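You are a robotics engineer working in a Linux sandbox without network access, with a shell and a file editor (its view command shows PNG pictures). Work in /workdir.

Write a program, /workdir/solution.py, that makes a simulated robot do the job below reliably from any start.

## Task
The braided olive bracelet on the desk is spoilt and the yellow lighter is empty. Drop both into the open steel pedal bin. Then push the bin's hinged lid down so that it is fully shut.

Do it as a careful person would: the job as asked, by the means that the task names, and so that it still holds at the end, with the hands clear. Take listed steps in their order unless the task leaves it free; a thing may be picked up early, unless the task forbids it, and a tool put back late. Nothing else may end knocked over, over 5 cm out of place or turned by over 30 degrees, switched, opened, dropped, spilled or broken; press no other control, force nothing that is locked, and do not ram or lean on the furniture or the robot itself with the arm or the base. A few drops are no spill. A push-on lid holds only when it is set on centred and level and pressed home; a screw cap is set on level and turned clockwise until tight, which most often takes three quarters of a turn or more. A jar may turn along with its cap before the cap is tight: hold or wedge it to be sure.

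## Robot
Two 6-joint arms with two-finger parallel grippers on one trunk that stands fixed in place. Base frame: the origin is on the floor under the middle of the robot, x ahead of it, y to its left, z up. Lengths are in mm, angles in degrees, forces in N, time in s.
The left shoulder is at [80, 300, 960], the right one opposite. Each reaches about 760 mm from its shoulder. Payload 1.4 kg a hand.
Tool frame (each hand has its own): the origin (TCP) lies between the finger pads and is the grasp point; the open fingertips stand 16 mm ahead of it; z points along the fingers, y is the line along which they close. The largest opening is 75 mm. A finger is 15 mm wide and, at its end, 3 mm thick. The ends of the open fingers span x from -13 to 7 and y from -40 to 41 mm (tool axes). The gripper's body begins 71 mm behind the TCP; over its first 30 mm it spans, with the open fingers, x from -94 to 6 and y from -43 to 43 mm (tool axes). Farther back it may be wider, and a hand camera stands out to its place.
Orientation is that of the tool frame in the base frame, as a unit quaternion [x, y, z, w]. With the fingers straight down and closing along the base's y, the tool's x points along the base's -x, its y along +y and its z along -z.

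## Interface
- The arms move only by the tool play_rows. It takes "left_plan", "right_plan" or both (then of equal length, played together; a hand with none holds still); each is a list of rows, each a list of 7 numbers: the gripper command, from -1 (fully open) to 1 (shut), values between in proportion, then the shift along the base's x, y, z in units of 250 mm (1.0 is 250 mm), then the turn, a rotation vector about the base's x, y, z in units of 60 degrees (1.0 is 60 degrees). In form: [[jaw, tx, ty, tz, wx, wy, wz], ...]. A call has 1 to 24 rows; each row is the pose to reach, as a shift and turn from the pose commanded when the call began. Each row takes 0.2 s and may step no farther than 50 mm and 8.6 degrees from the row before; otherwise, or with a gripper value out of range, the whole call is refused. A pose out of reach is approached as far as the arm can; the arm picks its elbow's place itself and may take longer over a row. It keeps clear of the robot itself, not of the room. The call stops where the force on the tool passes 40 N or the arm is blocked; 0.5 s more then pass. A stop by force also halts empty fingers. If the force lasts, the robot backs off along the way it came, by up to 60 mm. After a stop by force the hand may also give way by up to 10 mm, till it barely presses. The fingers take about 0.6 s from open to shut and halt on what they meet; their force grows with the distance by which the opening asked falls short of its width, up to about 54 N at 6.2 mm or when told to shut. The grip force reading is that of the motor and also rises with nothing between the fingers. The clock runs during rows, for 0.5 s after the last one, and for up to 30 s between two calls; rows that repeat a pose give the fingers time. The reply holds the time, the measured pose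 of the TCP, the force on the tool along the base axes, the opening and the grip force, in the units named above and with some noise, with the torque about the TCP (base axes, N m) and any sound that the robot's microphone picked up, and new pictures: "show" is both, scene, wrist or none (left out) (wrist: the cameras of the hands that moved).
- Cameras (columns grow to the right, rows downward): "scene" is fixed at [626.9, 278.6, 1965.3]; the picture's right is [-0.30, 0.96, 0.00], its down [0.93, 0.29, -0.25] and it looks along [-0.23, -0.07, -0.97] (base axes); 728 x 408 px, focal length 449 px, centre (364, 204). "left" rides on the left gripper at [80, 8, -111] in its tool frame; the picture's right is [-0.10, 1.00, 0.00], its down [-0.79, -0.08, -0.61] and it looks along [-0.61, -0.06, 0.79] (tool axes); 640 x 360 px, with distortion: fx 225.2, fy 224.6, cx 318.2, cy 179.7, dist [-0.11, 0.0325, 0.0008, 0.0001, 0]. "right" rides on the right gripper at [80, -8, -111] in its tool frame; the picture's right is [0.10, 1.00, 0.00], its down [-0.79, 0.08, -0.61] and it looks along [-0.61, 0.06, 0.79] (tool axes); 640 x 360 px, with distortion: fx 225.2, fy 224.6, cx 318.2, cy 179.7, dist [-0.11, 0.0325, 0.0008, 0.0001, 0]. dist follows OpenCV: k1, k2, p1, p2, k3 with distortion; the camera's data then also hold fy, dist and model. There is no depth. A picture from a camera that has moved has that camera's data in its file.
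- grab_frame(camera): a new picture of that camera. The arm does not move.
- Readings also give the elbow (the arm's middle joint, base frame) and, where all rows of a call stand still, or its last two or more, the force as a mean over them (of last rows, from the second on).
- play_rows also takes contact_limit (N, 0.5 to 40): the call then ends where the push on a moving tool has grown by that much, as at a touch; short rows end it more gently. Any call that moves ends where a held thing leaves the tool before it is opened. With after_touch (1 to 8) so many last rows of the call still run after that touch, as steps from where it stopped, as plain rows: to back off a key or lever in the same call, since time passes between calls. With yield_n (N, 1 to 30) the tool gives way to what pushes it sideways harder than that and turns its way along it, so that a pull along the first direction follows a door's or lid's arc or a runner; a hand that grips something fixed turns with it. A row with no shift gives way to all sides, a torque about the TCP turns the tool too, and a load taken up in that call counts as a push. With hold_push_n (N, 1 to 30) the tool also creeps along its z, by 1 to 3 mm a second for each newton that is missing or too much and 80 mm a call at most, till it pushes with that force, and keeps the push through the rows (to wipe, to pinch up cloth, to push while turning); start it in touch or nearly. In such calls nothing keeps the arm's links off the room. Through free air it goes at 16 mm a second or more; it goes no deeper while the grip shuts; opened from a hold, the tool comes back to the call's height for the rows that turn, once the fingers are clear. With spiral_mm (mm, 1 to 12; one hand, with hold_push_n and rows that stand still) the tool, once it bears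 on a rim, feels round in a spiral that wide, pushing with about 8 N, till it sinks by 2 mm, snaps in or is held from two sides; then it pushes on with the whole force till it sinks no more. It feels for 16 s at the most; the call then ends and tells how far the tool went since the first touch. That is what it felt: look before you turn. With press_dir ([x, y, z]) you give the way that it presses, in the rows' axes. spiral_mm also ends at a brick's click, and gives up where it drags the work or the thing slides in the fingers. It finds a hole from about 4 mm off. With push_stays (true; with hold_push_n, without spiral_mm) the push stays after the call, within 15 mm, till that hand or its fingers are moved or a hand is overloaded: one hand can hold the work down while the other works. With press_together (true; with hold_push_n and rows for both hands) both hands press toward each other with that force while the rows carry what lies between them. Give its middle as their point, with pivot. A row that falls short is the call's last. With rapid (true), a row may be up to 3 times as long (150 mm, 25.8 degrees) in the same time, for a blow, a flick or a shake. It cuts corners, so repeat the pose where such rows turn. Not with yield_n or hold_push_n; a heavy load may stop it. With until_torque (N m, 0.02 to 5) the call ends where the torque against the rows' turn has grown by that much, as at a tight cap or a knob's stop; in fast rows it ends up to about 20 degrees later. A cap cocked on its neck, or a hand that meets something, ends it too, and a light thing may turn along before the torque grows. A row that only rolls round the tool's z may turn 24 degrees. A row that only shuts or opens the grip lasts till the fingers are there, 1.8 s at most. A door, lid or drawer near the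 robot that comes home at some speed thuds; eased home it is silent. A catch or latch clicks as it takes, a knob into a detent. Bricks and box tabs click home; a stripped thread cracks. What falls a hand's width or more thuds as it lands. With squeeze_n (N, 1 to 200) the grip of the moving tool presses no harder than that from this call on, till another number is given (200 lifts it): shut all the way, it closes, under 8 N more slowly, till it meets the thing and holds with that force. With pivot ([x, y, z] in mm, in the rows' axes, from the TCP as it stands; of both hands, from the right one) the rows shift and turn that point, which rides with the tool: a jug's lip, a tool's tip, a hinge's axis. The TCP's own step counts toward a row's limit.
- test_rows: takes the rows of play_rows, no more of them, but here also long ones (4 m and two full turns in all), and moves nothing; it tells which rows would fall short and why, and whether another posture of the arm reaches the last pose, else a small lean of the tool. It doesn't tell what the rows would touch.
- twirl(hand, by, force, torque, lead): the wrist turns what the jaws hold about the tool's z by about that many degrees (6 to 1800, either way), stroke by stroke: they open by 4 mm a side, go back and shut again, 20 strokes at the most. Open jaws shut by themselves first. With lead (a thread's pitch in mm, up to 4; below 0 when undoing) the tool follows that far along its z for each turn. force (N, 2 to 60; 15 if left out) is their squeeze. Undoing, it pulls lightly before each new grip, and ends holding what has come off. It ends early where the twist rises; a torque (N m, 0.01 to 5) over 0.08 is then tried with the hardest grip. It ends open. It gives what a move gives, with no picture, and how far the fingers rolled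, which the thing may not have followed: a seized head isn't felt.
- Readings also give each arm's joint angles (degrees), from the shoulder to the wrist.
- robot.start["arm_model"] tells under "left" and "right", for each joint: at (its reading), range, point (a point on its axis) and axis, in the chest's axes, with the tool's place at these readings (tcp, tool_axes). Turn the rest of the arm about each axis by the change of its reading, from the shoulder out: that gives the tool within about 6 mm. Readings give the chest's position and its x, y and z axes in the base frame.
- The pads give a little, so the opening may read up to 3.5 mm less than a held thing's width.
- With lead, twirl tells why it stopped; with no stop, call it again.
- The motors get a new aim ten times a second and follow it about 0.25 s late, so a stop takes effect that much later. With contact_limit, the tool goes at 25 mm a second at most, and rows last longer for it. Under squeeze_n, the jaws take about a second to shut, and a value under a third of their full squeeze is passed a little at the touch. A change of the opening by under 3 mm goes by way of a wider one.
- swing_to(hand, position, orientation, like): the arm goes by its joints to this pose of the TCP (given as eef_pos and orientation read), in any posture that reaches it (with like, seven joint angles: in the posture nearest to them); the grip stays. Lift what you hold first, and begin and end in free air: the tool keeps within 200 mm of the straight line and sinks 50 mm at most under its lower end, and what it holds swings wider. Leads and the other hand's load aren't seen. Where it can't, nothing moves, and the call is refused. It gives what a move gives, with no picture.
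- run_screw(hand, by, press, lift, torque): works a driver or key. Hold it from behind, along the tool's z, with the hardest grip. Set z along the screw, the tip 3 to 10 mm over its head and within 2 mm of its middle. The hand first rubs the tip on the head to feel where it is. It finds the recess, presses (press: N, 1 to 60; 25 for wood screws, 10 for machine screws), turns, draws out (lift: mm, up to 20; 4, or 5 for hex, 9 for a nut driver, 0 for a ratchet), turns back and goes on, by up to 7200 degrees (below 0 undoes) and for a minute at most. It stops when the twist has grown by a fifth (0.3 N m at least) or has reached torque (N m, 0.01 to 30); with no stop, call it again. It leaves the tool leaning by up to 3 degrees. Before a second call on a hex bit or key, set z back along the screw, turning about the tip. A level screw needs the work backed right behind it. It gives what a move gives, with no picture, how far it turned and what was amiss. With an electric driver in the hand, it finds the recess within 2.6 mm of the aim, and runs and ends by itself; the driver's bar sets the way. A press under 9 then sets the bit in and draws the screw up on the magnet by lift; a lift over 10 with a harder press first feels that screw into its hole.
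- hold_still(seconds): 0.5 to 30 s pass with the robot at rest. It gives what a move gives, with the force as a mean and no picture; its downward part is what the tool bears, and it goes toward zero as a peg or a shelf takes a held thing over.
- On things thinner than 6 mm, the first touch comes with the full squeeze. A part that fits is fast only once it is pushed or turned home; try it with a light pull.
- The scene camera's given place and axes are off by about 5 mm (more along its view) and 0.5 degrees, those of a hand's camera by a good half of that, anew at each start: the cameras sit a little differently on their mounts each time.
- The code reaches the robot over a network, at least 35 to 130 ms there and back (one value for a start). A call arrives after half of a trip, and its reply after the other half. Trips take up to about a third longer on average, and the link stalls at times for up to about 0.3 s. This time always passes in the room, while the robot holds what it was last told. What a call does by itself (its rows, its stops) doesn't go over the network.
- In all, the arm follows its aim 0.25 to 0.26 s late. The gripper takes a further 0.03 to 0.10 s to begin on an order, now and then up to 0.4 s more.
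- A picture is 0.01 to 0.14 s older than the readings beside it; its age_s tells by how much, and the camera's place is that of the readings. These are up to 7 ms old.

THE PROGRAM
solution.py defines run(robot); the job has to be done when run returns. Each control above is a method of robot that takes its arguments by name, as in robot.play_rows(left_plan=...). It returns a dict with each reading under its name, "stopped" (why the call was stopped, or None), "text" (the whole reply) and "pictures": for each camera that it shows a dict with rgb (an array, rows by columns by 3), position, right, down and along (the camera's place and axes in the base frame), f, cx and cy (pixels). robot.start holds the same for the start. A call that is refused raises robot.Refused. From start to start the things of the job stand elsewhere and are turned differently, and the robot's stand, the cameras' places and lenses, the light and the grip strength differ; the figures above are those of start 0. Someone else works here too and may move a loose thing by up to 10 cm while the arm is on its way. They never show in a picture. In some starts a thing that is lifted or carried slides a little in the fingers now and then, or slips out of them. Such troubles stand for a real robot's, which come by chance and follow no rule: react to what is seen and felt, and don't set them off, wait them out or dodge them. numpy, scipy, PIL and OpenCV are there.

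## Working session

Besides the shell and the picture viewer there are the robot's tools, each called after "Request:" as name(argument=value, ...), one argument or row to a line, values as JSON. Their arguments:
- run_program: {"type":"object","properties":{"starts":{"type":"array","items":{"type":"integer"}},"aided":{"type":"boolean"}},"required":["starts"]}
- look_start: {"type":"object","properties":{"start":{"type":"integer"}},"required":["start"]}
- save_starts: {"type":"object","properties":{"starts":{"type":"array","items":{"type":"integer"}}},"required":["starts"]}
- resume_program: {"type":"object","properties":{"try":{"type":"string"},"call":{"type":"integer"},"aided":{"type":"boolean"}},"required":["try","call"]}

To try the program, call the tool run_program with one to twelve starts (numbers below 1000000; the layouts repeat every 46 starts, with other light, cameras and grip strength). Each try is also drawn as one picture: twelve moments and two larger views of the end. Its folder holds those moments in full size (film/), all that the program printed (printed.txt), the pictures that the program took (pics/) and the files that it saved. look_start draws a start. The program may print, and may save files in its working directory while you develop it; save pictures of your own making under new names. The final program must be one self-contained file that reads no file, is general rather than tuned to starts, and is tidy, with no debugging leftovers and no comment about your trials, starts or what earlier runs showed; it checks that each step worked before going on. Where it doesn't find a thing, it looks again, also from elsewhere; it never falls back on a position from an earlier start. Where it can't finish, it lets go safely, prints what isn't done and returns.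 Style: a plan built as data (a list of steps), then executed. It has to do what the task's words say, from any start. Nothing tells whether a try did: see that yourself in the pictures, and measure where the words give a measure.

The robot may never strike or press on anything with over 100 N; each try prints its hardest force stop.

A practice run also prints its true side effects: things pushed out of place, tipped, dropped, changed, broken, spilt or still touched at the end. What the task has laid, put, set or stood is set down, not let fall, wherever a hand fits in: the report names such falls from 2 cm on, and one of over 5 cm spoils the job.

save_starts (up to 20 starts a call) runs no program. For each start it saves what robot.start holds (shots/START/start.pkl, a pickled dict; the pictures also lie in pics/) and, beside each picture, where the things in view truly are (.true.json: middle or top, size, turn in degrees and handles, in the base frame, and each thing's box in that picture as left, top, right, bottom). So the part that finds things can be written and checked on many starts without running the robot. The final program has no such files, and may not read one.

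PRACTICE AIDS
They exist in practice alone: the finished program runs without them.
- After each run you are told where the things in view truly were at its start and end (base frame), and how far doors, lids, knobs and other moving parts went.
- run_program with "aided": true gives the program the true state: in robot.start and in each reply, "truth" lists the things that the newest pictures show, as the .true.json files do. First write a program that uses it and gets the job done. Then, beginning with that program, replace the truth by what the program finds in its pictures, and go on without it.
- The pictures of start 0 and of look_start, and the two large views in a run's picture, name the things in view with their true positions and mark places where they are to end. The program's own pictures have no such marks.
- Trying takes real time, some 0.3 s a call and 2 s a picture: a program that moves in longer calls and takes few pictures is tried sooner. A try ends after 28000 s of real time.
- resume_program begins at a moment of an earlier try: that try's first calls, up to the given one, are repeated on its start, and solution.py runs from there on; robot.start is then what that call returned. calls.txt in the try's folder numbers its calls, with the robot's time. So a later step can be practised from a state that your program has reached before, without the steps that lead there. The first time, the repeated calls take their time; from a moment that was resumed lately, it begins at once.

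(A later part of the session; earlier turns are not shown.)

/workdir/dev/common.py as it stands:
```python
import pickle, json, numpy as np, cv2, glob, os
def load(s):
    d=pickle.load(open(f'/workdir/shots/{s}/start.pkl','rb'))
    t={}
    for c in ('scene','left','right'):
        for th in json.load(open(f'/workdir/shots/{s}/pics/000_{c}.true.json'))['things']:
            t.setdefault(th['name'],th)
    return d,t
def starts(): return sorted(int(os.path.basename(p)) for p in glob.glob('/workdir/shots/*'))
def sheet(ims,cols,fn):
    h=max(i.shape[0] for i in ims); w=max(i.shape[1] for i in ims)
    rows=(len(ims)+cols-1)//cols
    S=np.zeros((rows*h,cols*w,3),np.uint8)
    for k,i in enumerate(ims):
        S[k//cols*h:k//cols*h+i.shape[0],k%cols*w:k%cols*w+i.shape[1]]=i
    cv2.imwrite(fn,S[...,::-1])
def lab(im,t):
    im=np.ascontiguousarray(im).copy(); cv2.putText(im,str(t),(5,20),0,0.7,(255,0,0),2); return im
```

View /workdir/view/s0.png

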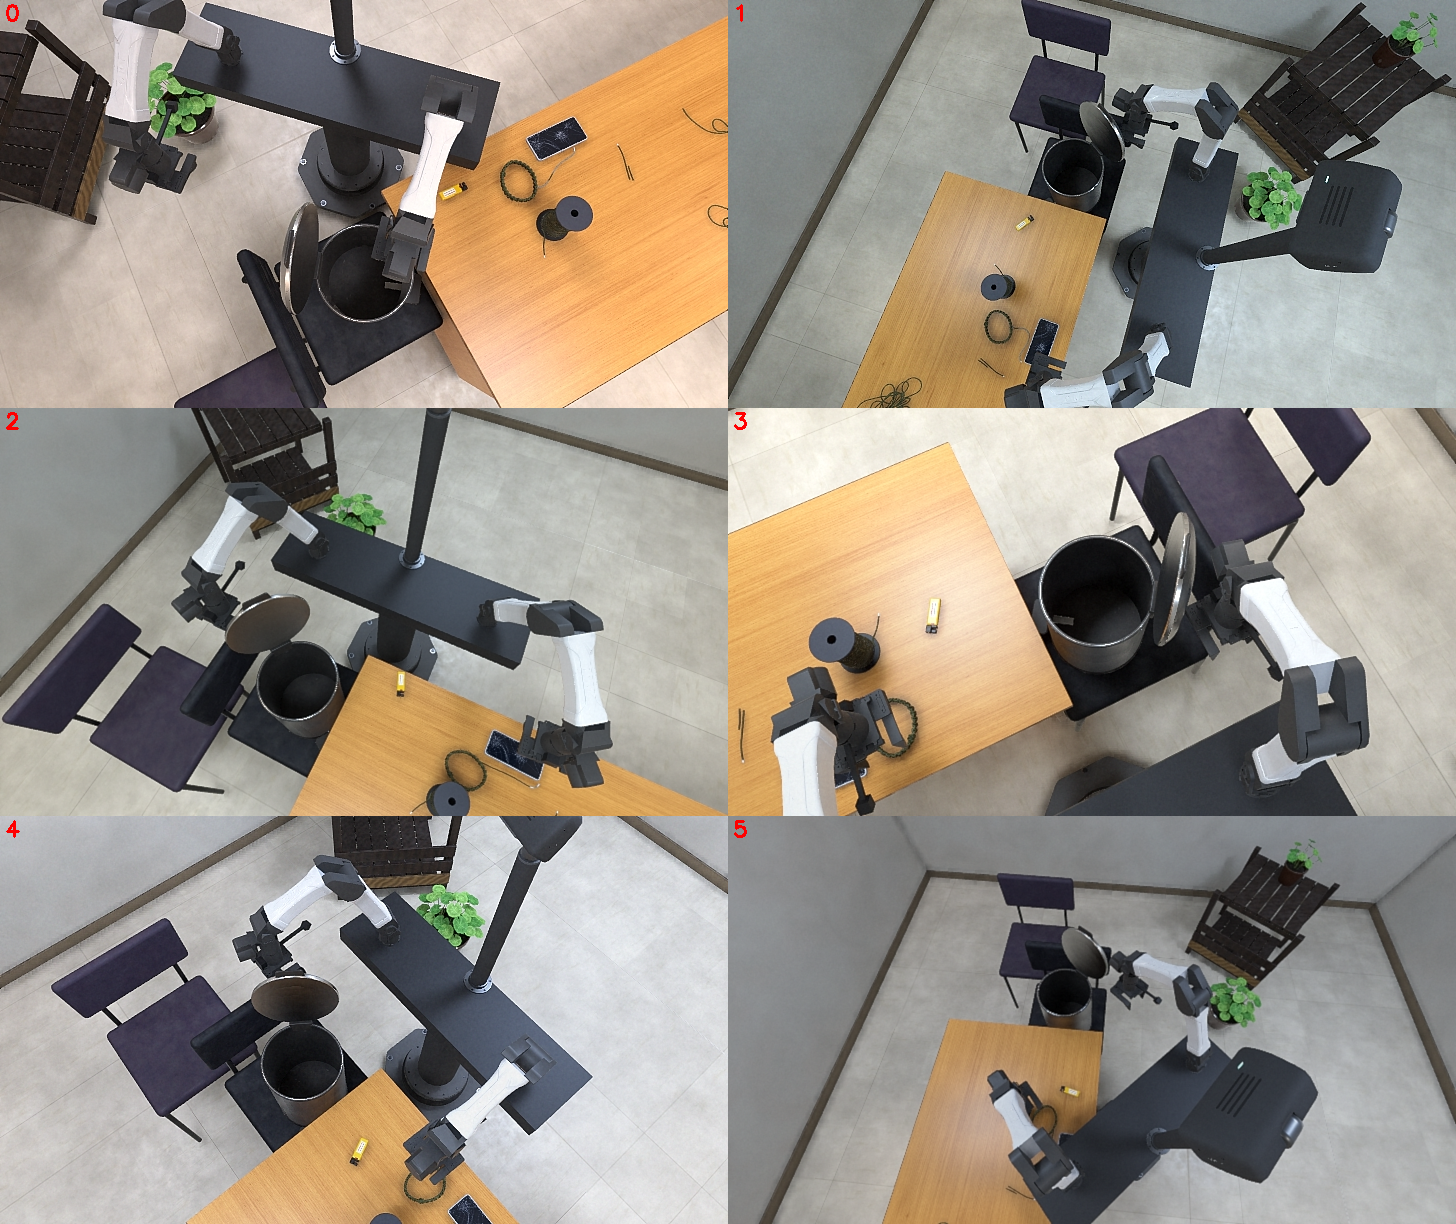

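View /workdir/view/s6.png

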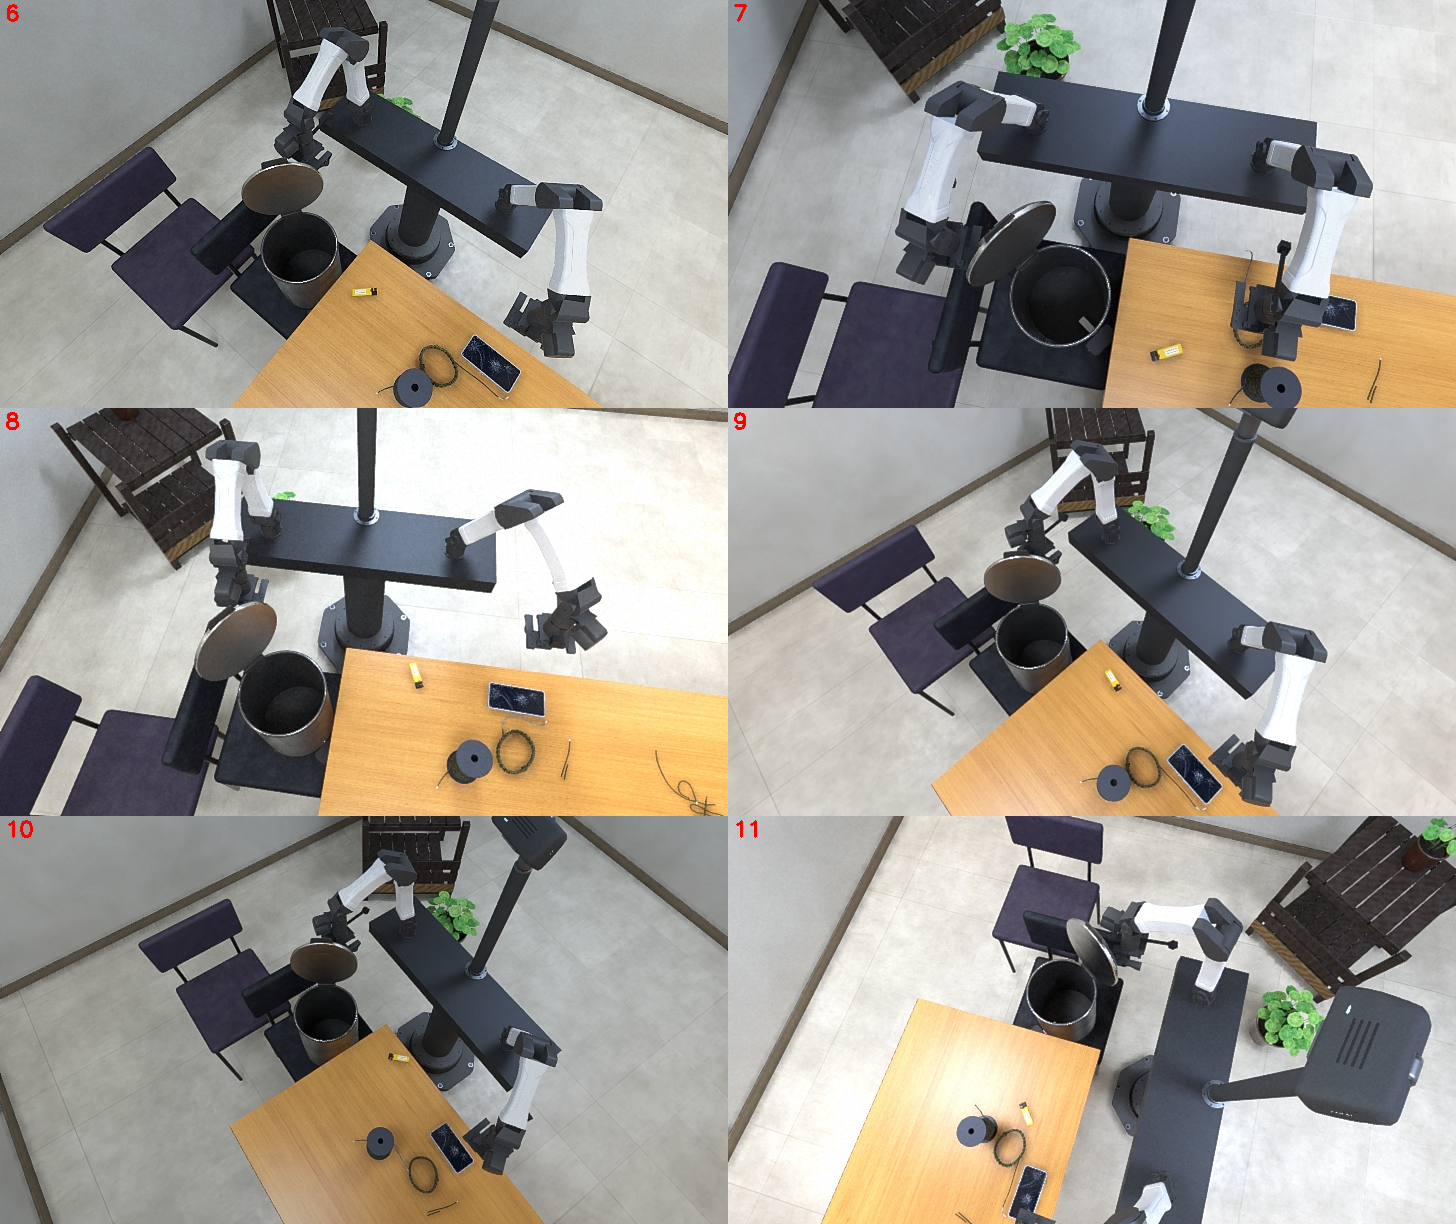

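Request:
save_starts(
  starts=[40,41,42,43,44,45,46,47,48,49,50,51,52,53,54,55,56,57,58,59],
)

```text
shots/40: start.pkl, pics/000_scene.true.json, pics/000_right.true.json, pics/000_left.true.json
shots/41: start.pkl, pics/000_scene.true.json, pics/000_right.true.json, pics/000_left.true.json
shots/42: start.pkl, pics/000_scene.true.json, pics/000_right.true.json, pics/000_left.true.json
shots/43: start.pkl, pics/000_scene.true.json, pics/000_right.true.json, pics/000_left.true.json
shots/44: start.pkl, pics/000_scene.true.json, pics/000_right.true.json, pics/000_left.true.json
shots/45: start.pkl, pics/000_scene.true.json, pics/000_right.true.json, pics/000_left.true.json
shots/46: start.pkl, pics/000_scene.true.json, pics/000_right.true.json, pics/000_left.true.json
shots/47: start.pkl, pics/000_scene.true.json, pics/000_right.true.json, pics/000_left.true.json
shots/48: start.pkl, pics/000_scene.true.json, pics/000_right.true.json, pics/000_left.true.json
shots/49: start.pkl, pics/000_scene.true.json, pics/000_right.true.json, pics/000_left.true.json
shots/50: start.pkl, pics/000_scene.true.json, pics/000_right.true.json, pics/000_left.true.json
shots/51: start.pkl, pics/000_scene.true.json, pics/000_right.true.json, pics/000_left.true.json
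shots/52: start.pkl, pics/000_scene.true.json, pics/000_right.true.json, pics/000_left.true.json
shots/53: start.pkl, pics/000_scene.true.json, pics/000_right.true.json, pics/000_left.true.json
shots/54: start.pkl, pics/000_scene.true.json, pics/000_right.true.json, pics/000_left.true.json
shots/55: start.pkl, pics/000_scene.true.json, pics/000_right.true.json, pics/000_left.true.json
shots/56: start.pkl, pics/000_scene.true.json, pics/000_right.true.json, pics/000_left.true.json
shots/57: start.pkl, pics/000_scene.true.json, pics/000_right.true.json, pics/000_left.true.json
shots/58: start.pkl, pics/000_scene.true.json, pics/000_right.true.json, pics/000_left.true.json
shots/59: start.pkl, pics/000_scene.true.json, pics/000_right.true.json, pics/000_left.true.json
```

```bash
cd /workdir/dev; python3 -c "
from common import *
B='olive bracelet with the bare white core'
names=set()
for s in starts():
    d,t=load(s); names|=set(t)
    f=lambda n:(('%4d %4d'%tuple(t[n]['centre'][:2]))+(' %4d'%t[n]['yaw'] if 'yaw' in t[n] else '')) if n in t else '-'
    print(s,'bin',f('pedal bin'),'|br',f(B),'|li',f('yellow lighter'),'|sp',f('olive spool')[:9],'|ph',f('cracked phone')[:9],'|L',np.round(d['left_eef_pos'][:2]).astype(int),'f',int(d['pictures']['scene']['f']),t['pedal bin lid']['now'] if 'pedal bin lid' in t else None)
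print(names)
for s in range(46,60):
    a=load(s)[0]['pictures']; b=load(s-46)[0]['pictures']; print(s,a['scene']['position'],b['scene']['position'],a['left']['f'],b['left']['f'], a['left']['rgb'].shape)
"
```

```text
0 bin  516  233 -170 |br  143  563 -137 |li  223  398  -48 |sp  233  682 |ph - |L [398 300] f 449 94.0
1 bin  530 -200  145 |br  614  458  -37 |li  654   61   55 |sp  647  317 |ph  441  465 |L [346 516] f 318 94.0
2 bin  480 -150  145 |br  494  397  -90 |li  341  133 -159 |sp  597  367 |ph  391  515 |L [332 531] f 377 94.0
3 bin  530 -200  145 |br  465  303  174 |li  654  141  -29 |sp  647  317 |ph  441  465 |L [399 300] f 560 93.6
4 bin  530 -150  145 |br  475  343   -6 |li  561  154 -155 |sp  647  367 |ph  441  515 |L [397 299] f 500 94.0
5 bin  658 -120 -170 |br  281  277  -45 |li  308  128 -148 |sp  375  328 |ph  125  287 |L [307 300] f 285 94.0
6 bin  580 -150  145 |br  594  397  -90 |li  554   94  -48 |sp  697  367 |ph  491  515 |L [335 528] f 371 94.0
7 bin  480 -150  145 |br  461  341   -8 |li  568  133  116 |sp  597  367 |ph  391  515 |L [399 298] f 451 93.9
8 bin  580 -150  145 |br  641  508  -14 |li  457  219 -158 |sp  697  367 |ph  491  515 |L [318 546] f 421 94.0
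9 bin  530 -200  145 |br  544  347  -90 |li  420   90 -103 |sp  647  317 |ph  441  465 |L [351 506] f 358 94.0
10 bin  530 -200  145 |br  576  478   82 |li  393   93  135 |sp  647  317 |ph  441  465 |L [343 519] f 418 94.0
11 bin  530 -200  145 |br  544  347  -90 |li  526  230  130 |sp  647  317 |ph  441  465 |L [342 519] f 356 93.2
12 bin  530 -150  145 |br  544  397  -90 |li  395  118   92 |sp  647  367 |ph  441  515 |L [333 530] f 319 94.0
13 bin  530 -150  145 |br  544  397  -90 |li  640  115 -105 |sp  647  367 |ph  441  515 |L [334 530] f 321 94.0
14 bin  530 -200  145 |br  560  449   92 |li  495   14 -156 |sp  647  317 |ph  441  465 |L [351 508] f 487 94.0
15 bin  530 -200  145 |br  634  455 -150 |li  614   32  110 |sp  647  317 |ph  441  465 |L [348 512] f 299 94.0
16 bin  580 -150  145 |br  594  397  -90 |li  554  102   53 |sp  697  367 |ph  491  515 |L [334 529] f 371 94.0
17 bin  530 -150  145 |br  471  362    2 |li  645  141   35 |sp  647  367 |ph  441  515 |L [400 300] f 431 94.0
18 bin  530 -200  145 |br  544  347  -90 |li  641   82 -132 |sp  647  317 |ph  441  465 |L [352 508] f 424 94.0
19 bin  580 -150  145 |br  568  340   93 |li  682  122  114 |sp  697  367 |ph  491  515 |L [336 527] f 358 94.0
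20 bin  530 -200  145 |br  544  347  -90 |li  463   64 -134 |sp  647  317 |ph  441  465 |L [356 503] f 328 94.0
21 bin  530 -200  145 |br  489  294    3 |li  470   39 -178 |sp  647  317 |ph  441  465 |L [401 298] f 364 94.0
22 bin  580 -150  145 |br  666  512   64 |li  502  165   31 |sp  697  367 |ph  491  515 |L [322 542] f 309 94.0
23 bin  481  198 -170 |br   97  512 -130 |li  226  414   38 |sp  198  646 |ph - |L [398 302] f 560 94.0
24 bin  480 -150  145 |br  456  342   78 |li  410  174 -105 |sp  597  367 |ph  391  515 |L [396 299] f 380 94.0
25 bin  587  233 -170 |br  210  630  -45 |li  296  495  171 |sp  304  682 |ph - |L [397 300] f 464 94.0
26 bin  480 -200  145 |br  473  292  101 |li  514  153   77 |sp  597  317 |ph  391  465 |L [394 300] f 377 94.0
27 bin  530 -200  145 |br  544  347  -90 |li  451   39 -160 |sp  647  317 |ph  441  465 |L [356 502] f 500 94.0
28 bin  729 -120 -170 |br  350  203  133 |li  547  172 -174 |sp  446  328 |ph  195  287 |L [306 300] f 489 94.0
29 bin  658 -191 -170 |br  281  206  -45 |li  523   55 -100 |sp  375  257 |ph  125  216 |L [496 304] f 315 94.0
30 bin  480 -150  145 |br  494  397  -90 |li  403  144   88 |sp  597  367 |ph  391  515 |L [331 532] f 384 94.0
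31 bin  480 -150  145 |br  494  397  -90 |li  452  284  151 |sp  597  367 |ph  391  515 |L [320 544] f 320 94.0
32 bin  530 -200  145 |br  582  456  -82 |li  412  103  124 |sp  647  317 |ph  441  465 |L [344 517] f 303 94.0
33 bin  530 -200  145 |br  544  347  -90 |li  531   88   42 |sp  647  317 |ph  441  465 |L [352 507] f 359 94.0
34 bin  530 -150  145 |br  472  348  168 |li  515  232   -5 |sp  647  367 |ph  441  515 |L [397 298] f 380 94.0
35 bin  580 -150  145 |br  661  510  -38 |li  695  188  101 |sp  697  367 |ph  491  515 |L [321 543] f 302 94.0
36 bin  480 -150  145 |br  494  397  -90 |li  383  175   85 |sp  597  367 |ph  391  515 |L [328 534] f 362 94.0
37 bin  516  233 -170 |br  120  543   39 |li  369  499   59 |sp  233  682 |ph - |L [394 300] f 455 94.0
38 bin  658 -191 -170 |br  281  206  -45 |li  400  147   94 |sp  375  257 |ph  125  216 |L [499 302] f 364 94.0
39 bin  530 -200  145 |br  544  347  -90 |li  512  124  102 |sp  647  317 |ph  441  465 |L [350 509] f 356 94.0
40 bin  480 -200  145 |br  464  306 -171 |li  583   55   96 |sp  597  317 |ph  391  465 |L [397 301] f 404 94.0
41 bin  480 -150  145 |br  519  495  -84 |li  529  239   34 |sp  597  367 |ph  391  515 |L [316 549] f 286 94.0
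42 bin  530 -200  145 |br  544  347  -90 |li  543  126  160 |sp  647  317 |ph  441  465 |L [350 510] f 339 94.0
43 bin  552  198 -170 |br  175  595  -45 |li  383  481  -96 |sp  265  654 |ph   19  605 |L [ 86 642] f 428 94.0
44 bin  658 -120 -170 |br  230  378   49 |li  329   33  -86 |sp  375  328 |ph  125  287 |L [307 300] f 296 94.0
45 bin  630 -100  145 |br  609  394  167 |li  536  170 -149 |sp - |ph  541  565 |L [317 547] f 375 94.0
46 bin  516  233 -170 |br  143  563 -137 |li  223  398  -48 |sp  233  682 |ph - |L [397 300] f 560 94.0
47 bin  530 -200  145 |br  614  458  -37 |li  654   61   55 |sp  647  317 |ph  441  465 |L [346 515] f 328 94.0
48 bin  480 -150  145 |br  494  397  -90 |li  341  133 -159 |sp  597  367 |ph  391  515 |L [333 530] f 560 94.0
49 bin  530 -200  145 |br  465  303  174 |li  654  141  -29 |sp  647  317 |ph  441  465 |L [398 301] f 364 93.8
50 bin  530 -150  145 |br  475  343   -6 |li  561  154 -155 |sp  647  367 |ph  441  515 |L [396 301] f 373 94.0
51 bin  658 -120 -170 |br  281  277  -45 |li  308  128 -148 |sp  375  328 |ph  125  287 |L [306 301] f 560 94.0
52 bin  580 -150  145 |br  594  397  -90 |li  554   94  -48 |sp  697  367 |ph  491  515 |L [335 528] f 351 94.0
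53 bin  480 -150  145 |br  461  341   -8 |li  568  133  116 |sp  597  367 |ph  391  515 |L [399 300] f 474 93.9
54 bin  580 -150  145 |br  641  508  -14 |li  457  219 -158 |sp  697  367 |ph  491  515 |L [318 546] f 341 94.0
55 bin  530 -200  145 |br  544  347  -90 |li  420   90 -103 |sp  647  317 |ph  441  465 |L [352 506] f 407 94.0
56 bin  530 -200  145 |br  576  478   82 |li  393   93  135 |sp  647  317 |ph  441  465 |L [343 519] f 461 94.0
57 bin  530 -200  145 |br  544  347  -90 |li  526  230  130 |sp  647  317 |ph  441  465 |L [342 519] f 343 93.5
58 bin  530 -150  145 |br  544  397  -90 |li  395  118   92 |sp  647  367 |ph  441  515 |L [333 530] f 318 94.0
59 bin  530 -150  145 |br  544  397  -90 |li  640  115 -105 |sp  647  367 |ph  441  515 |L [334 530] f 370 94.0
{'yellow lighter', 'black chair', 'lighter button', 'bracelet tail', 'pedal', 'olive bracelet with the bare white core', 'pedal bin', 'cracked phone', 'pedal bin lid', 'olive spool', 'phone side key', 'cord offcut', 'loose spool end'}
46 [ 838.7  319.2 2259.1] [ 626.9  278.6 1965.3] 225.2 225.2 (360, 640, 3)
47 [ 731.1  278.8 1975.1] [ 340.3  204.5 2021.4] 225.2 225.2 (360, 640, 3)
48 [ 179.3  -22.  1960.5] [ 685.   176.  1921.8] 225.2 225.2 (360, 640, 3)
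49 [ 787.2  150.1 1898.2] [ 209.9  -37.  1941.9] 225.2 225.2 (360, 640, 3)
50 [ 704.2 -163.5 1908. ] [ 713.   366.3 2225.1] 225.2 225.2 (360, 640, 3)
51 [ 340.1 -284.1 1965.7] [  95.2  211.6 1945.8] 225.2 225.2 (360, 640, 3)
52 [ 710.7  302.1 1973.9] [ 816.8  294.3 1945.5] 225.2 225.2 (360, 640, 3)
53 [ 605.7  298.7 2254.1] [ 567.1  -60.3 1939.9] 225.2 225.2 (360, 640, 3)
54 [ 847.9  297.6 1958.4] [ 893.2  124.9 1955.3] 225.2 225.2 (360, 640, 3)
55 [ 777.9  141.7 1959.8] [ 712.5  306.9 1953.1] 225.2 225.2 (360, 640, 3)
56 [ 612.5  -45.4 2017.8] [ 811.5  458.  2284.9] 225.2 225.2 (360, 640, 3)
57 [ 549.8  396.4 1976.2] [ 305.   159.8 2019.6] 225.2 225.2 (360, 640, 3)
58 [ 559.2  318.2 1936.9] [ 598.4  331.3 1926.4] 225.2 225.2 (360, 640, 3)
59 [ 692.7  215.5 1953.5] [ 507.1  398.9 1934.8] 225.2 225.2 (360, 640, 3)
```

```bash
cd /workdir/dev; cat > kin.py <<'E'
import numpy as np
from scipy.spatial.transform import Rotation as Rot
def unit(v):
    v=np.asarray(v,float); return v/np.maximum(np.linalg.norm(v,axis=-1,keepdims=True),1e-9)
UP=np.array([0,0,1.])
class Kin:
    def __init__(s,start,hand):
        m=start['arm_model'][hand]; c=np.array(start['chest position'])
        P=np.array(m['point'])+c; A=np.array(m['axis']); T=np.array(m['tool_axes']); tcp=np.array(m['tcp'])+c
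        s.base=np.array([P[0,0],P[0,1],P[1,2]])
        s.r0=np.linalg.norm(P[1]-s.base)
        s.l1=np.linalg.norm(P[3]-P[1]); s.l2=np.linalg.norm(P[4]-P[3])
        W=P[5]+A[5]*((P[4]-P[5])@A[5]); s.l3=np.linalg.norm(W-P[4])
        s.off=T@(tcp-W)
        f=P[4]-P[3]; s.bend=m['at'][1]+m['at'][3]-np.degrees(np.arctan2(np.hypot(*f[:2]),f[2]))
        s.rng=np.array(m['range'])
    def ik(s,p,R):
        W=p-R@s.off
        d=W-s.base; az=np.arctan2(d[...,1],d[...,0])
        e=np.stack([np.cos(az),np.sin(az),0*az],-1); n=np.cross(UP,e)
        z=R[...,2]; side=(z*n).sum(-1)
        h=unit(z-side[...,None]*n)
        pitch=np.arctan2((h*e).sum(-1),h[...,2])%(2*np.pi)
        k=np.cross(n,h)
        y0=np.cross(z,k)
        roll=np.arctan2(-(R[...,0]*y0).sum(-1)*-1,(R[...,0]*k).sum(-1))
        V=W-s.l3*h; S=s.base+s.r0*e; u=((V-S)*e).sum(-1); v=(V-S)[...,2]; D=np.hypot(u,v)
        c=(D*D-s.l1**2-s.l2**2)/(2*s.l1*s.l2); el=np.arccos(np.clip(c,-1,1))
        sh=np.arctan2(u,v)-np.arctan2(s.l2*np.sin(el),s.l1+s.l2*np.cos(el))
        E=S+s.l1*(np.sin(sh)[...,None]*e+np.cos(sh)[...,None]*UP)
        q=np.degrees(np.stack([az,sh,el,pitch-sh-el,np.arcsin(np.clip(side,-1,1)),roll],-1))
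        q[...,2]+=s.bend; q[...,3]-=s.bend
        return q,s.l1+s.l2-D,(S,E,V,W)
def tool(az,lean,cant):
    az,lean,cant=np.broadcast_arrays(az,lean,cant)
    R=Rot.from_euler('ZXY',np.stack([az,cant,180-lean],-1).reshape(-1,3),degrees=True).as_matrix()
    return R.reshape(az.shape+(3,3))
E
python3 -c "
from common import *; from kin import *
for s in (0,1,5):
  d,t=load(s)
  for h in ('left','right'):
    k=Kin(d,h); q,sl,_=k.ik(np.array(d[h+'_eef_pos']),Rot.from_quat(d[h+'_orientation']).as_matrix())
    print(h,k.base,round(k.r0,1),round(k.l1,1),round(k.l2,1),round(k.l3,1),k.off.round(1),round(k.bend,2),q.round(1),d[h+'_joint angles'],d[h+'_orientation'])
print(tool(0,30,0).round(2))
for s in range(46):
    d,t=load(s); L=t['yellow lighter']; out=''
    for h in ('left','right'):
        k=Kin(d,h)
        phi,fl,le,ca=[a.ravel() for a in np.meshgrid(np.arange(-45,46,5),[0,180],np.arange(-36,43,3),np.arange(-15,16,3))]
        R=tool(L['yaw']+phi+fl,le,ca); p=np.array(L['centre'])+[0,0,8]
        q,sl,_=k.ik(p,R)
        ok=(sl>8)&(abs(q[:,3])<85)&(abs(q[:,4])<85)&(abs(q[:,5])<114)
        cost=(phi/25)**2+(le/30)**2+(ca/6)**2+1e3*~ok
        i=cost.argmin()
        out+=' %s r=%d '%(h,np.hypot(*(p-k.base)[:2]))+('phi %d lean %d cant %d roll %d cost %.1f'%(phi[i],le[i],ca[i],q[i,5],cost[i]) if ok[i] else 'none')
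    print(s,out)
"
```

```text
left [ 60.1 300.  959.9] 20.0 264.0 252.3 74.0 [ 44.1   0.  166.3] 13.76 [-0.2 26.7 93.2 60.   0.5  0.2] [0.2, 26.7, 0.0, 93.2, 59.9, 90.4, -0.3] [0.004, 1.0, 0.004, 0.001]
right [  60.1 -300.   959.9] 20.0 264.0 252.2 74.0 [ 44.    0.  166.3] 13.76 [ 0.2 26.8 93.4 60.5  0.3 -0.2] [0.2, 26.8, 0.0, 93.4, 60.4, 89.7, -0.2] [-0.004, 1.0, 0.003, -0.006]
left [ 60.  299.8 959.8] 20.0 264.0 252.2 74.1 [ 44.    0.  166.2] 13.75 [33.  28.7 89.1 61.6  0.6 32.8] [-33.0, 28.7, 0.0, 89.1, 61.6, 90.7, -32.8] [-0.002, 1.0, 0.008, 0.002]
right [  60.  -300.2  959.8] 20.0 264.0 252.3 74.0 [ 44.1   0.  166.3] 13.76 [-15.4   7.3 119.   53.4  -0.3 -15.6] [-15.4, 7.3, 0.0, 119.0, 53.3, 90.4, -15.6] [-0.002, 1.0, -0.003, 0.002]
left [ 60.  299.9 960. ] 20.0 264.0 252.2 74.0 [ 44.    0.  166.3] 13.77 [ -0.2   7.9 118.2  53.7   0.3   0.3] [0.3, 7.8, 0.0, 118.2, 53.7, 90.4, -0.3] [0.005, 1.0, 0.003, 0.002]
right [  60.  -300.1  960. ] 20.0 264.0 252.3 74.0 [ 44.    0.  166.3] 13.76 [ 0.1 26.8 93.2 59.8 -0.3 -0.4] [0.1, 26.8, 0.0, 93.2, 59.7, 90.4, -0.2] [-0.004, 1.0, -0.003, 0.002]
[[-0.87  0.    0.5 ]
 [ 0.    1.    0.  ]
 [-0.5   0.   -0.87]]
0  left r=190 phi 0 lean 0 cant 0 roll 66 cost 0.0 right r=716 none
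1  left r=640 phi -45 lean 42 cant -3 roll -29 cost 5.5 right r=695 none
2  left r=326 phi 0 lean 0 cant 0 roll -46 cost 0.0 right r=516 phi 0 lean 9 cant 0 roll 34 cost 0.1
3  left r=614 phi 0 lean 33 cant 0 roll 12 cost 1.2 right r=739 none
4  left r=521 phi 0 lean 12 cant 0 roll -40 cost 0.2 right r=676 none
5  left r=301 phi 0 lean 0 cant 0 roll 105 cost 0.0 right r=494 phi 0 lean 3 cant 0 roll 26 cost 0.0
6  left r=535 phi 0 lean 15 cant 0 roll 24 cost 0.2 right r=631 phi 40 lean 42 cant 6 roll 45 cost 5.5
7  left r=534 phi 0 lean 15 cant 0 roll 44 cost 0.2 right r=667 none
8  left r=405 phi 0 lean 0 cant 0 roll -30 cost 0.0 right r=653 phi 15 lean 42 cant 3 roll 14 cost 2.6
9  left r=416 phi 0 lean 0 cant 0 roll 67 cost 0.0 right r=530 phi 0 lean 12 cant 0 roll -28 cost 0.2
10  left r=392 phi 0 lean 0 cant 0 roll 11 cost 0.0 right r=515 phi 0 lean 0 cant 0 roll -80 cost 0.0
11  left r=471 phi 0 lean 0 cant 0 roll 38 cost 0.0 right r=705 none
12  left r=381 phi 0 lean 0 cant 0 roll 54 cost 0.0 right r=535 phi 0 lean 15 cant 0 roll -39 cost 0.2
13  left r=608 phi 25 lean -36 cant -6 roll -108 cost 3.4 right r=713 none
14  left r=520 phi 5 lean 0 cant 0 roll 113 cost 0.0 right r=536 phi 0 lean 15 cant 0 roll 11 cost 0.2
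15  left r=615 phi 5 lean 36 cant 3 roll 37 cost 1.7 right r=645 phi -45 lean 42 cant -6 roll -32 cost 6.2
16  left r=532 phi 0 lean 0 cant 0 roll 100 cost 0.0 right r=636 phi 0 lean 39 cant 0 roll -12 cost 1.7
17  left r=606 phi -10 lean 36 cant 0 roll -38 cost 1.6 right r=732 none
18  left r=620 phi -10 lean -36 cant 6 roll 113 cost 2.6 right r=695 none
19  left r=646 phi 25 lean 42 cant 3 roll 22 cost 3.2 right r=751 none
20  left r=466 phi 0 lean 0 cant 0 roll 98 cost 0.0 right r=543 phi 0 lean 15 cant 0 roll -3 cost 0.2
21  left r=486 phi 0 lean 0 cant 0 roll -31 cost 0.0 right r=531 phi 0 lean 15 cant 0 roll 36 cost 0.2
22  left r=462 phi 0 lean 0 cant 0 roll -44 cost 0.0 right r=641 phi 5 lean 39 cant 0 roll 9 cost 1.7
23  left r=201 phi 0 lean 0 cant 0 roll -2 cost 0.0 right r=733 none
24  left r=371 phi 0 lean 0 cant 0 roll 78 cost 0.0 right r=589 phi 0 lean 27 cant 0 roll -20 cost 0.8
25  left r=306 phi 0 lean 0 cant 0 roll 42 cost 0.0 right r=829 none
26  left r=477 phi 0 lean 0 cant 0 roll -89 cost 0.0 right r=641 phi -5 lean 42 cant 0 roll -23 cost 2.0
27  left r=469 phi 0 lean 0 cant 0 roll -49 cost 0.0 right r=517 phi 0 lean 9 cant 0 roll 20 cost 0.1
28  left r=503 phi 0 lean 6 cant 0 roll -19 cost 0.0 right r=678 none
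29  left r=523 phi 0 lean 0 cant 0 roll -103 cost 0.0 right r=583 phi -10 lean 27 cant 0 roll -31 cost 1.0
30  left r=376 phi 0 lean 0 cant 0 roll -106 cost 0.0 right r=561 phi 0 lean 21 cant 0 roll -34 cost 0.5
31  left r=392 phi 0 lean 0 cant 0 roll 24 cost 0.0 right r=703 none
32  left r=403 phi 0 lean 0 cant 0 roll 24 cost 0.0 right r=535 phi 0 lean 0 cant 0 roll 100 cost 0.0
33  left r=516 phi 0 lean 0 cant 0 roll 109 cost 0.0 right r=610 phi 0 lean 33 cant 0 roll -2 cost 1.2
34  left r=459 phi 0 lean 0 cant 0 roll -3 cost 0.0 right r=700 none
35  left r=644 phi 40 lean 42 cant 3 roll 26 cost 4.8 right r=800 none
36  left r=346 phi 0 lean 0 cant 0 roll -98 cost 0.0 right r=574 phi 0 lean 24 cant 0 roll -28 cost 0.6
37  left r=367 phi 0 lean 0 cant 0 roll -23 cost 0.0 right r=856 none
38  left r=372 phi 0 lean 0 cant 0 roll -111 cost 0.0 right r=561 phi -5 lean 21 cant 0 roll -35 cost 0.5
39  left r=484 phi 0 lean 0 cant 0 roll 52 cost 0.0 right r=619 phi 0 lean -36 cant 6 roll 113 cost 2.4
40  left r=577 phi 0 lean -18 cant 0 roll -113 cost 0.4 right r=632 phi -25 lean 42 cant -3 roll -34 cost 3.2
41  left r=472 phi 0 lean 0 cant 0 roll -38 cost 0.0 right r=714 none
42  left r=513 phi 0 lean 9 cant 0 roll 0 cost 0.1 right r=644 phi 25 lean 42 cant 6 roll 34 cost 4.0
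43  left r=370 phi 0 lean 0 cant 0 roll -49 cost 0.0 right r=845 none
44  left r=378 phi 0 lean 0 cant 0 roll 37 cost 0.0 right r=427 phi 0 lean 0 cant 0 roll -39 cost 0.0
45  left r=493 phi 0 lean 0 cant 0 roll -42 cost 0.0 right r=669 none
```

```bash
cd /workdir/dev; cat > mot.py <<'E'
import pickle
class Bot:
    def __init__(s,robot):
        s.r=robot; s.last=robot.start; s.jaw={'left':-1.,'right':-1.}; s.log=[]
        s.truth={t['name']:t for t in robot.start.get('truth',[])}
    def pose(s,h):
        return np.array(s.last[h+'_eef_pos']),Rot.from_quat(s.last[h+'_orientation']).as_matrix()
    def note(s,r,tag=''):
        if 'left_eef_pos' in r: s.last=r
        for t in r.get('truth',[]) or []: s.truth[t['name']]=t
        s.log.append((tag,r)); return r
    def go(s,h,p,R=None,gap=None,step=40,turn=7,hold=0,tag='',**kw):
        if gap is not None: s.jaw[h]=1-2*gap/75
        p=np.array(p,float)
        while True:
            p0,R0=s.pose(h); R1=R0 if R is None else R
            w=Rot.from_matrix(R1@R0.T).as_rotvec(degrees=True); d=p-p0
            n=int(max(1,np.ceil(np.linalg.norm(d)/step),np.ceil(np.linalg.norm(w)/turn)))
            rows=[[s.jaw[h],*(d*min(i,n)/n/250),*(w*min(i,n)/n/60)] for i in range(1,n+1+hold)]
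            k=dict(kw)
            if len(rows)>24: k.pop('show',None)
            r=s.note(s.r.play_rows(**{h+'_plan':[[float(x) for x in row] for row in rows[:24]]},**k),tag)
            if len(rows)<=24 or r['stopped']: break
        p1,R2=s.pose(h)
        print(tag,h,'t',r['time_s'],'to',p.round(0),'err',(p1-p).round(1),Rot.from_matrix(R2@R1.T).as_rotvec(degrees=True).round(1),'F',r[h+'_contact_force'],'gap',r[h+'_finger_gap'],r[h+'_grip_force'],'stop',r['stopped'],r.get('sound',''))
        return r
    def dump(s): pickle.dump(s.log,open('log.pkl','wb'))
E
cat > e1.py <<'E'
def run(robot):
    b=Bot(robot); T=b.truth
    L=T['yellow lighter']; c=np.array(L['centre']); h='left'
    print(robot.test_rows(left_plan=[[-1,0,0,0.2,0,0,0]]))
    p0,R0=b.pose(h)
    b.go(h,p0+[0,0,100],tag='up')
    az=L['yaw']+180
    R=tool(az,0,0)
    r=b.go(h,c+[0,0,150],R,tag='above',show='both'); print(r['text']); print([k for k in r])
    b.go(h,c+[0,0,150],R,tag='again')
    b.go(h,c+[0,0,150],R,tag='again')
    b.go(h,c+[0,0,70],R,gap=50,tag='near',show='wrist')
    b.go(h,c+[0,0,35],R,tag='nearer',show='wrist')
    r=b.go(h,c+[0,0,-15],R,step=4,tag='touch',contact_limit=6,show='both'); print(r['text'])
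    r=b.note(robot.hold_still(seconds=0.5)); print(r['text'])
    p,R1=b.pose(h)
    b.go(h,p+[0,0,2],R1,tag='ease')
    p,R1=b.pose(h)
    r=b.go(h,p,R1,gap=0,hold=3,tag='shut',squeeze_n=30,show='wrist'); print(r['text'])
    b.go(h,p+[0,0,60],R1,tag='lift',show='both')
    b.go(h,p+[0,0,220],R1,tag='lift',show='wrist')
    B=np.array(T['pedal bin']['centre'])
    b.go(h,[B[0]-20,B[1]+20,960],tool(-45,35,0),tag='over',show='both')
    p,R1=b.pose(h)
    r=b.go(h,p,R1,gap=75,hold=4,tag='drop',show='both'); print(r['text'])
    c=np.array(T['olive bracelet with the bare white core']['centre'])
    b.go(h,[450,200,1000],tool(0,10,0),tag='back')
    b.go(h,c+[-30,0,200],tool(0,0,0),tag='br',show='both')
    b.go(h,c+[-50,0,100],tool(0,0,0),tag='br',show='wrist')
    b.dump()
E
cat kin.py mot.py e1.py > ../solution.py
```

```text
(no output)
```

Request:
run_program(
  starts=[2],
  aided=true,
)

```text
start 2: the program ran to its end; ended at 29 s after 18 calls; force stops 0; side effects: none; picture: runs/004_start2/film.png
truly, at the start (base frame, mm): olive bracelet with the bare white core middle [494.0, 397.0, 760.0], turned -90.0 degrees; pedal bin middle [480.0, -150.0, 652.0], turned 145.0 degrees; yellow lighter middle [341.0, 133.0, 756.0], turned -159.0 degrees; pedal bin lid middle [395.0, -271.0, 954.0], turned to 94.0 degrees (shut 0.0, open 94.0); cracked phone middle [391.0, 515.0, 754.0], turned -92.0 degrees; bracelet tail middle [453.0, 515.0, 752.0]; olive spool middle [597.0, 367.0, 818.0], turned -90.0 degrees; loose spool end middle [628.0, 317.0, 755.0]; lighter button middle [372.0, 151.0, 755.0], slid to -0.0 (shut 0.0, open 4.0); black chair middle [498.0, -215.0, 414.0], turned -180.0 degrees
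truly, at the end (base frame, mm): olive bracelet with the bare white core middle [494.0, 397.0, 760.0], turned -90.0 degrees; pedal bin middle [480.0, -150.0, 652.0], turned 145.0 degrees; yellow lighter middle [348.0, 185.0, 756.0], turned 179.0 degrees; pedal bin lid middle [395.0, -271.0, 954.0], turned to 94.0 degrees (shut 0.0, open 94.0); bracelet tail middle [453.0, 515.0, 752.0]; olive spool middle [597.0, 367.0, 818.0], turned -90.0 degrees; cracked phone middle [391.0, 515.0, 754.0], turned -92.0 degrees; lighter button middle [384.0, 191.0, 755.0], slid to -0.0 (shut 0.0, open 4.0); loose spool end middle [628.0, 317.0, 755.0]; cord offcut middle [537.0, 647.0, 752.0]; cord offcut middle [574.0, 643.0, 752.0]; black chair middle [498.0, -215.0, 414.0], turned -180.0 degrees
truly, parts that move: pedal bin lid turns from 0 (shut) to 94 (open) degrees: 94 at the start, 94 to 94 on the way, 94 at the end; lighter button slides from 0 (shut) to 4 (open) mm: -0 at the start, -0 to -0 on the way, -0 at the end; pedal turns from 0 (shut) to 6 (open) degrees: -0 at the start, -0 to -0 on the way, -0 at the end
1, 133.3, 766.4]
left_orientation: [-0.183, 0.983, 0.0, -0.001]
left_contact_force: [-2.5, 0.9, -0.5]
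left_mean force: [-0.85, 0.31, -0.05]
left_moment: [0.04, 0.0, 0.02]
left_finger_gap: 0.0
left_grip_force: 37.3
left_joint angles: [25.1, 34.5, 0.0, 111.8, 33.7, 89.9, 46.2]
left_elbow: [214.0, 227.9, 1177.9]
right_eef_pos: [378.8, -410.0, 885.9]
right_orientation: [0.0, 1.0, 0.003, 0.004]
right_contact_force: [-0.5, -0.4, 0.0]
right_mean force: [0.05, -0.1, 0.02]
right_moment: [0.03, 0.01, 0.03]
right_finger_gap: 75.0
right_grip_force: 0.1
right_joint angles: [-17.0, 25.9, 0.0, 94.2, 59.5, 89.6, -17.0]
right_elbow: [188.9, -340.1, 1196.9]
left joints allow a turn about the tool's z of: [170.0, -70.0]
chest position: [-0.1, -0.1, 960.1]
chest axes: [[1.0, 0.0, 0.0], [0.0, 1.0, 0.0], [0.0, 0.0, 1.0]]
lift left t 16.6 to [341. 132. 827.] err [-0.1  1.1 -3.4] [ 0.2  0.3 -0. ] F [4.0, -1.6, -2.2] gap 0.0 37.6 stop None 
lift left t 18.3 to [341. 132. 987.] err [ 1.6  0.1 -0.3] [ 0.3  0.3 -0.2] F [-1.1, 2.2, -2.5] gap 0.0 37.0 stop None 
over left t 21.2 to [ 460. -130.  960.] err [ 3.7 -2.  17.5] [-2.6 -1.3  0.3] F [-3.7, 4.6, -0.5] gap 0.0 36.5 stop None 
drop left t 23.7 to [ 464. -132.  978.] err [ -3.7   2.2 -28.2] [ 2.8  2.9 -0.2] F [1.5, -1.5, -3.6] gap 74.9 0.1 stop None 
time_s: 23.7
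left_eef_pos: [460.0, -129.8, 949.3]
left_orientation: [0.363, 0.885, -0.118, 0.265]
left_contact_force: [1.5, -1.5, -3.6]
left_mean force: [-0.31, 0.21, -2.18]
left_moment: [0.06, 0.05, 0.02]
left_finger_gap: 74.9
left_grip_force: 0.1
left_joint angles: [47.0, 65.3, 0.0, 14.2, 66.7, 90.4, 2.3]
left_elbow: [237.0, 109.9, 1069.9]
right_eef_pos: [378.8, -409.9, 885.9]
right_orientation: [0.0, 1.0, 0.003, 0.004]
right_contact_force: [-0.3, 0.1, 0.0]
right_mean force: [-0.18, -0.17, -0.09]
right_moment: [0.0, 0.0, 0.04]
right_finger_gap: 75.0
right_grip_force: 0.1
right_joint angles: [-17.0, 25.9, 0.0, 94.2, 59.5, 89.6, -17.0]
right_elbow: [188.9, -340.1, 1196.9]
left joints allow a turn about the tool's z of: [120.0, -120.0]
chest position: [-0.1, -0.1, 960.1]
chest axes: [[1.0, 0.0, 0.0], [0.0, 1.0, 0.0], [0.0, 0.0, 1.0]]
back left t 26.1 to [ 450.  200. 1000.] err [ 0.3 -3.9 13.3] [-0.2 -1.5 -0.7] F [6.1, -1.1, 1.5] gap 74.9 0.1 stop None 
br left t 28.0 to [464. 397. 960.] err [12.3 -6.3  4.6] [ 1.  -5.2  0.3] F [-10.1, -1.1, -4.1] gap 74.9 0.0 stop None 
br left t 29.3 to [444. 397. 860.] err [-11.4  -4.6   0.2] [-0.9  4.1  0.1] F [8.9, 1.7, -0.2] gap 74.9 0.1 stop None
```

```bash
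cd /workdir/runs/004_start2; ls . pics; grep -E "^(up|above|again|near|nearer|touch|ease|shut) |^\{|^\[" printed.txt | cut -c1-900; cat calls.txt | cut -c1-150; cd /workdir/dev; python3 -c "
from common import *
import glob
fs=sorted(glob.glob('/workdir/runs/004_start2/pics/*left.png'))
sheet([lab(cv2.imread(f)[...,::-1],os.path.basename(f)) for f in fs[1:5]+fs[-4:]],2,'/workdir/view/a.png')"
```

```text
.:
calls.txt
film
film.png
log.pkl
pics
printed.txt
solution.py

pics:
000_left.json
000_left.png
000_right.json
000_right.png
000_scene.json
000_scene.png
003_left.json
003_left.png
003_scene.json
003_scene.png
006_left.json
006_left.png
007_left.json
007_left.png
008_left.json
008_left.png
008_scene.json
008_scene.png
011_left.json
011_left.png
012_left.json
012_left.png
012_scene.json
012_scene.png
013_left.json
013_left.png
014_left.json
014_left.png
014_scene.json
014_scene.png
015_left.json
015_left.png
015_scene.json
015_scene.png
017_left.json
017_left.png
017_scene.json
017_scene.png
018_left.json
018_left.png
{'stopped': None, 'text': 'every row is in reach', 'every row is in reach': '', 'truth': [{'name': 'olive bracelet with the bare white core', 'centre': [494.0, 397.0, 760.0], 'size': [128.0, 106.0, 25.0], 'yaw': -90.0, 'tilt': 0, 'foot_top_z': [748.0, 773.0]}, {'name': 'pedal bin', 'centre': [480.0, -150.0, 652.0], 'size': [250.0, 250.0, 345.0], 'yaw': 145.0, 'tilt': 0, 'foot_top_z': [480.0, 825.0]}, {'name': 'yellow lighter', 'centre': [341.0, 133.0, 756.0], 'size': [80.0, 24.0, 12.0], 'yaw': -159.0, 'tilt': 0, 'foot_top_z': [750.0, 761.0]}, {'name': 'pedal bin lid', 'centre': [395.0, -271.0, 954.0], 'handles': [[397.0, -269.0, 1090.0]], 'moves': 'turns', 'axis': [0.82, -0.57, 0.0], 'pivot': [408.0, -253.0, 829.0], 'now': 94.0, 'shut_open': [0.0, 94.0]},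 {'name': 'cracked phone', 'centre': [391.0, 515.0, 754.0], 'size': [163.0, 79.0, 9.0], 'yaw': -92.0, 'tilt': 0, 'foot_top_z': [750.0, 
up left t 1.4 to [332. 531. 989.] err [ 0.  -1.7 -4.7] [-0.5  0.6  0. ] F [-0.8, -1.8, -2.9] gap 75.0 0.0 stop None 
above left t 4.2 to [341. 133. 906.] err [-2.4  1.6  6.4] [ 0.2 -0.3 -0.2] F [-6.3, 3.2, -1.0] gap 75.0 0.1 stop None 
['stopped', 'text', 'time_s', 'left_eef_pos', 'left_orientation', 'left_contact_force', 'left_moment', 'left_finger_gap', 'left_grip_force', 'left_joint angles', 'left_elbow', 'right_eef_pos', 'right_orientation', 'right_contact_force', 'right_moment', 'right_finger_gap', 'right_grip_force', 'right_joint angles', 'right_elbow', "left joints allow a turn about the tool's z of", 'chest position', 'chest axes', 'truth', 'pictures']
again left t 5.1 to [341. 133. 906.] err [-0.1  0.  -1.1] [ 0.3  0.2 -0.2] F [-3.3, 2.1, -0.6] gap 75.0 0.2 stop None 
again left t 6.0 to [341. 133. 906.] err [ 0.5  0.2 -0.9] [ 0.1  0.2 -0. ] F [0.3, -0.2, -0.5] gap 75.0 0.0 stop None 
near left t 7.0 to [341. 133. 826.] err [ 4.6 -2.6  4. ] [-0.5 -1.1  0.1] F [0.7, -0.7, 1.1] gap 50.0 0.1 stop None 
nearer left t 7.9 to [341. 133. 791.] err [-1.7 -0.1 -0.4] [0.1 0.  0.1] F [0.0, -0.5, 2.2] gap 50.0 0.0 stop None 
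touch left t 10.6 to [341. 133. 741.] err [ 0.2 -0.8 26. ] [-0.3 -0.1  0.1] F [0.3, -0.2, 0.2] gap 50.0 0.0 stop stopped in row 10 (left hand): the force on the tool changed by as much as was asked; the commanded pose now lies on the row's line, as far along as the tool got 
ease left t 12.6 to [341. 132. 769.] err [-0.2  0.1 -1.7] [0. 0. 0.] F [0.4, -0.6, -0.4] gap 50.0 0.1 stop None 
shut left t 15.4 to [341. 132. 767.] err [-1.   1.  -0.9] [ 0.3  0.2 -0. ] F [-2.5, 0.9, -0.5] gap 0.0 37.3 stop None 
1 0.1 s test_rows
2 1.4 s play_rows
3 4.2 s play_rows
4 5.1 s play_rows
5 6.0 s play_rows
6 7.0 s play_rows
7 7.9 s play_rows
8 10.6 s play_rows
9 11.7 s hold_still
10 12.6 s play_rows
11 15.4 s play_rows
12 16.6 s play_rows
13 18.3 s play_rows
14 21.2 s play_rows
15 23.7 s play_rows
16 26.1 s play_rows
17 28.0 s play_rows
18 29.3 s play_rows
```

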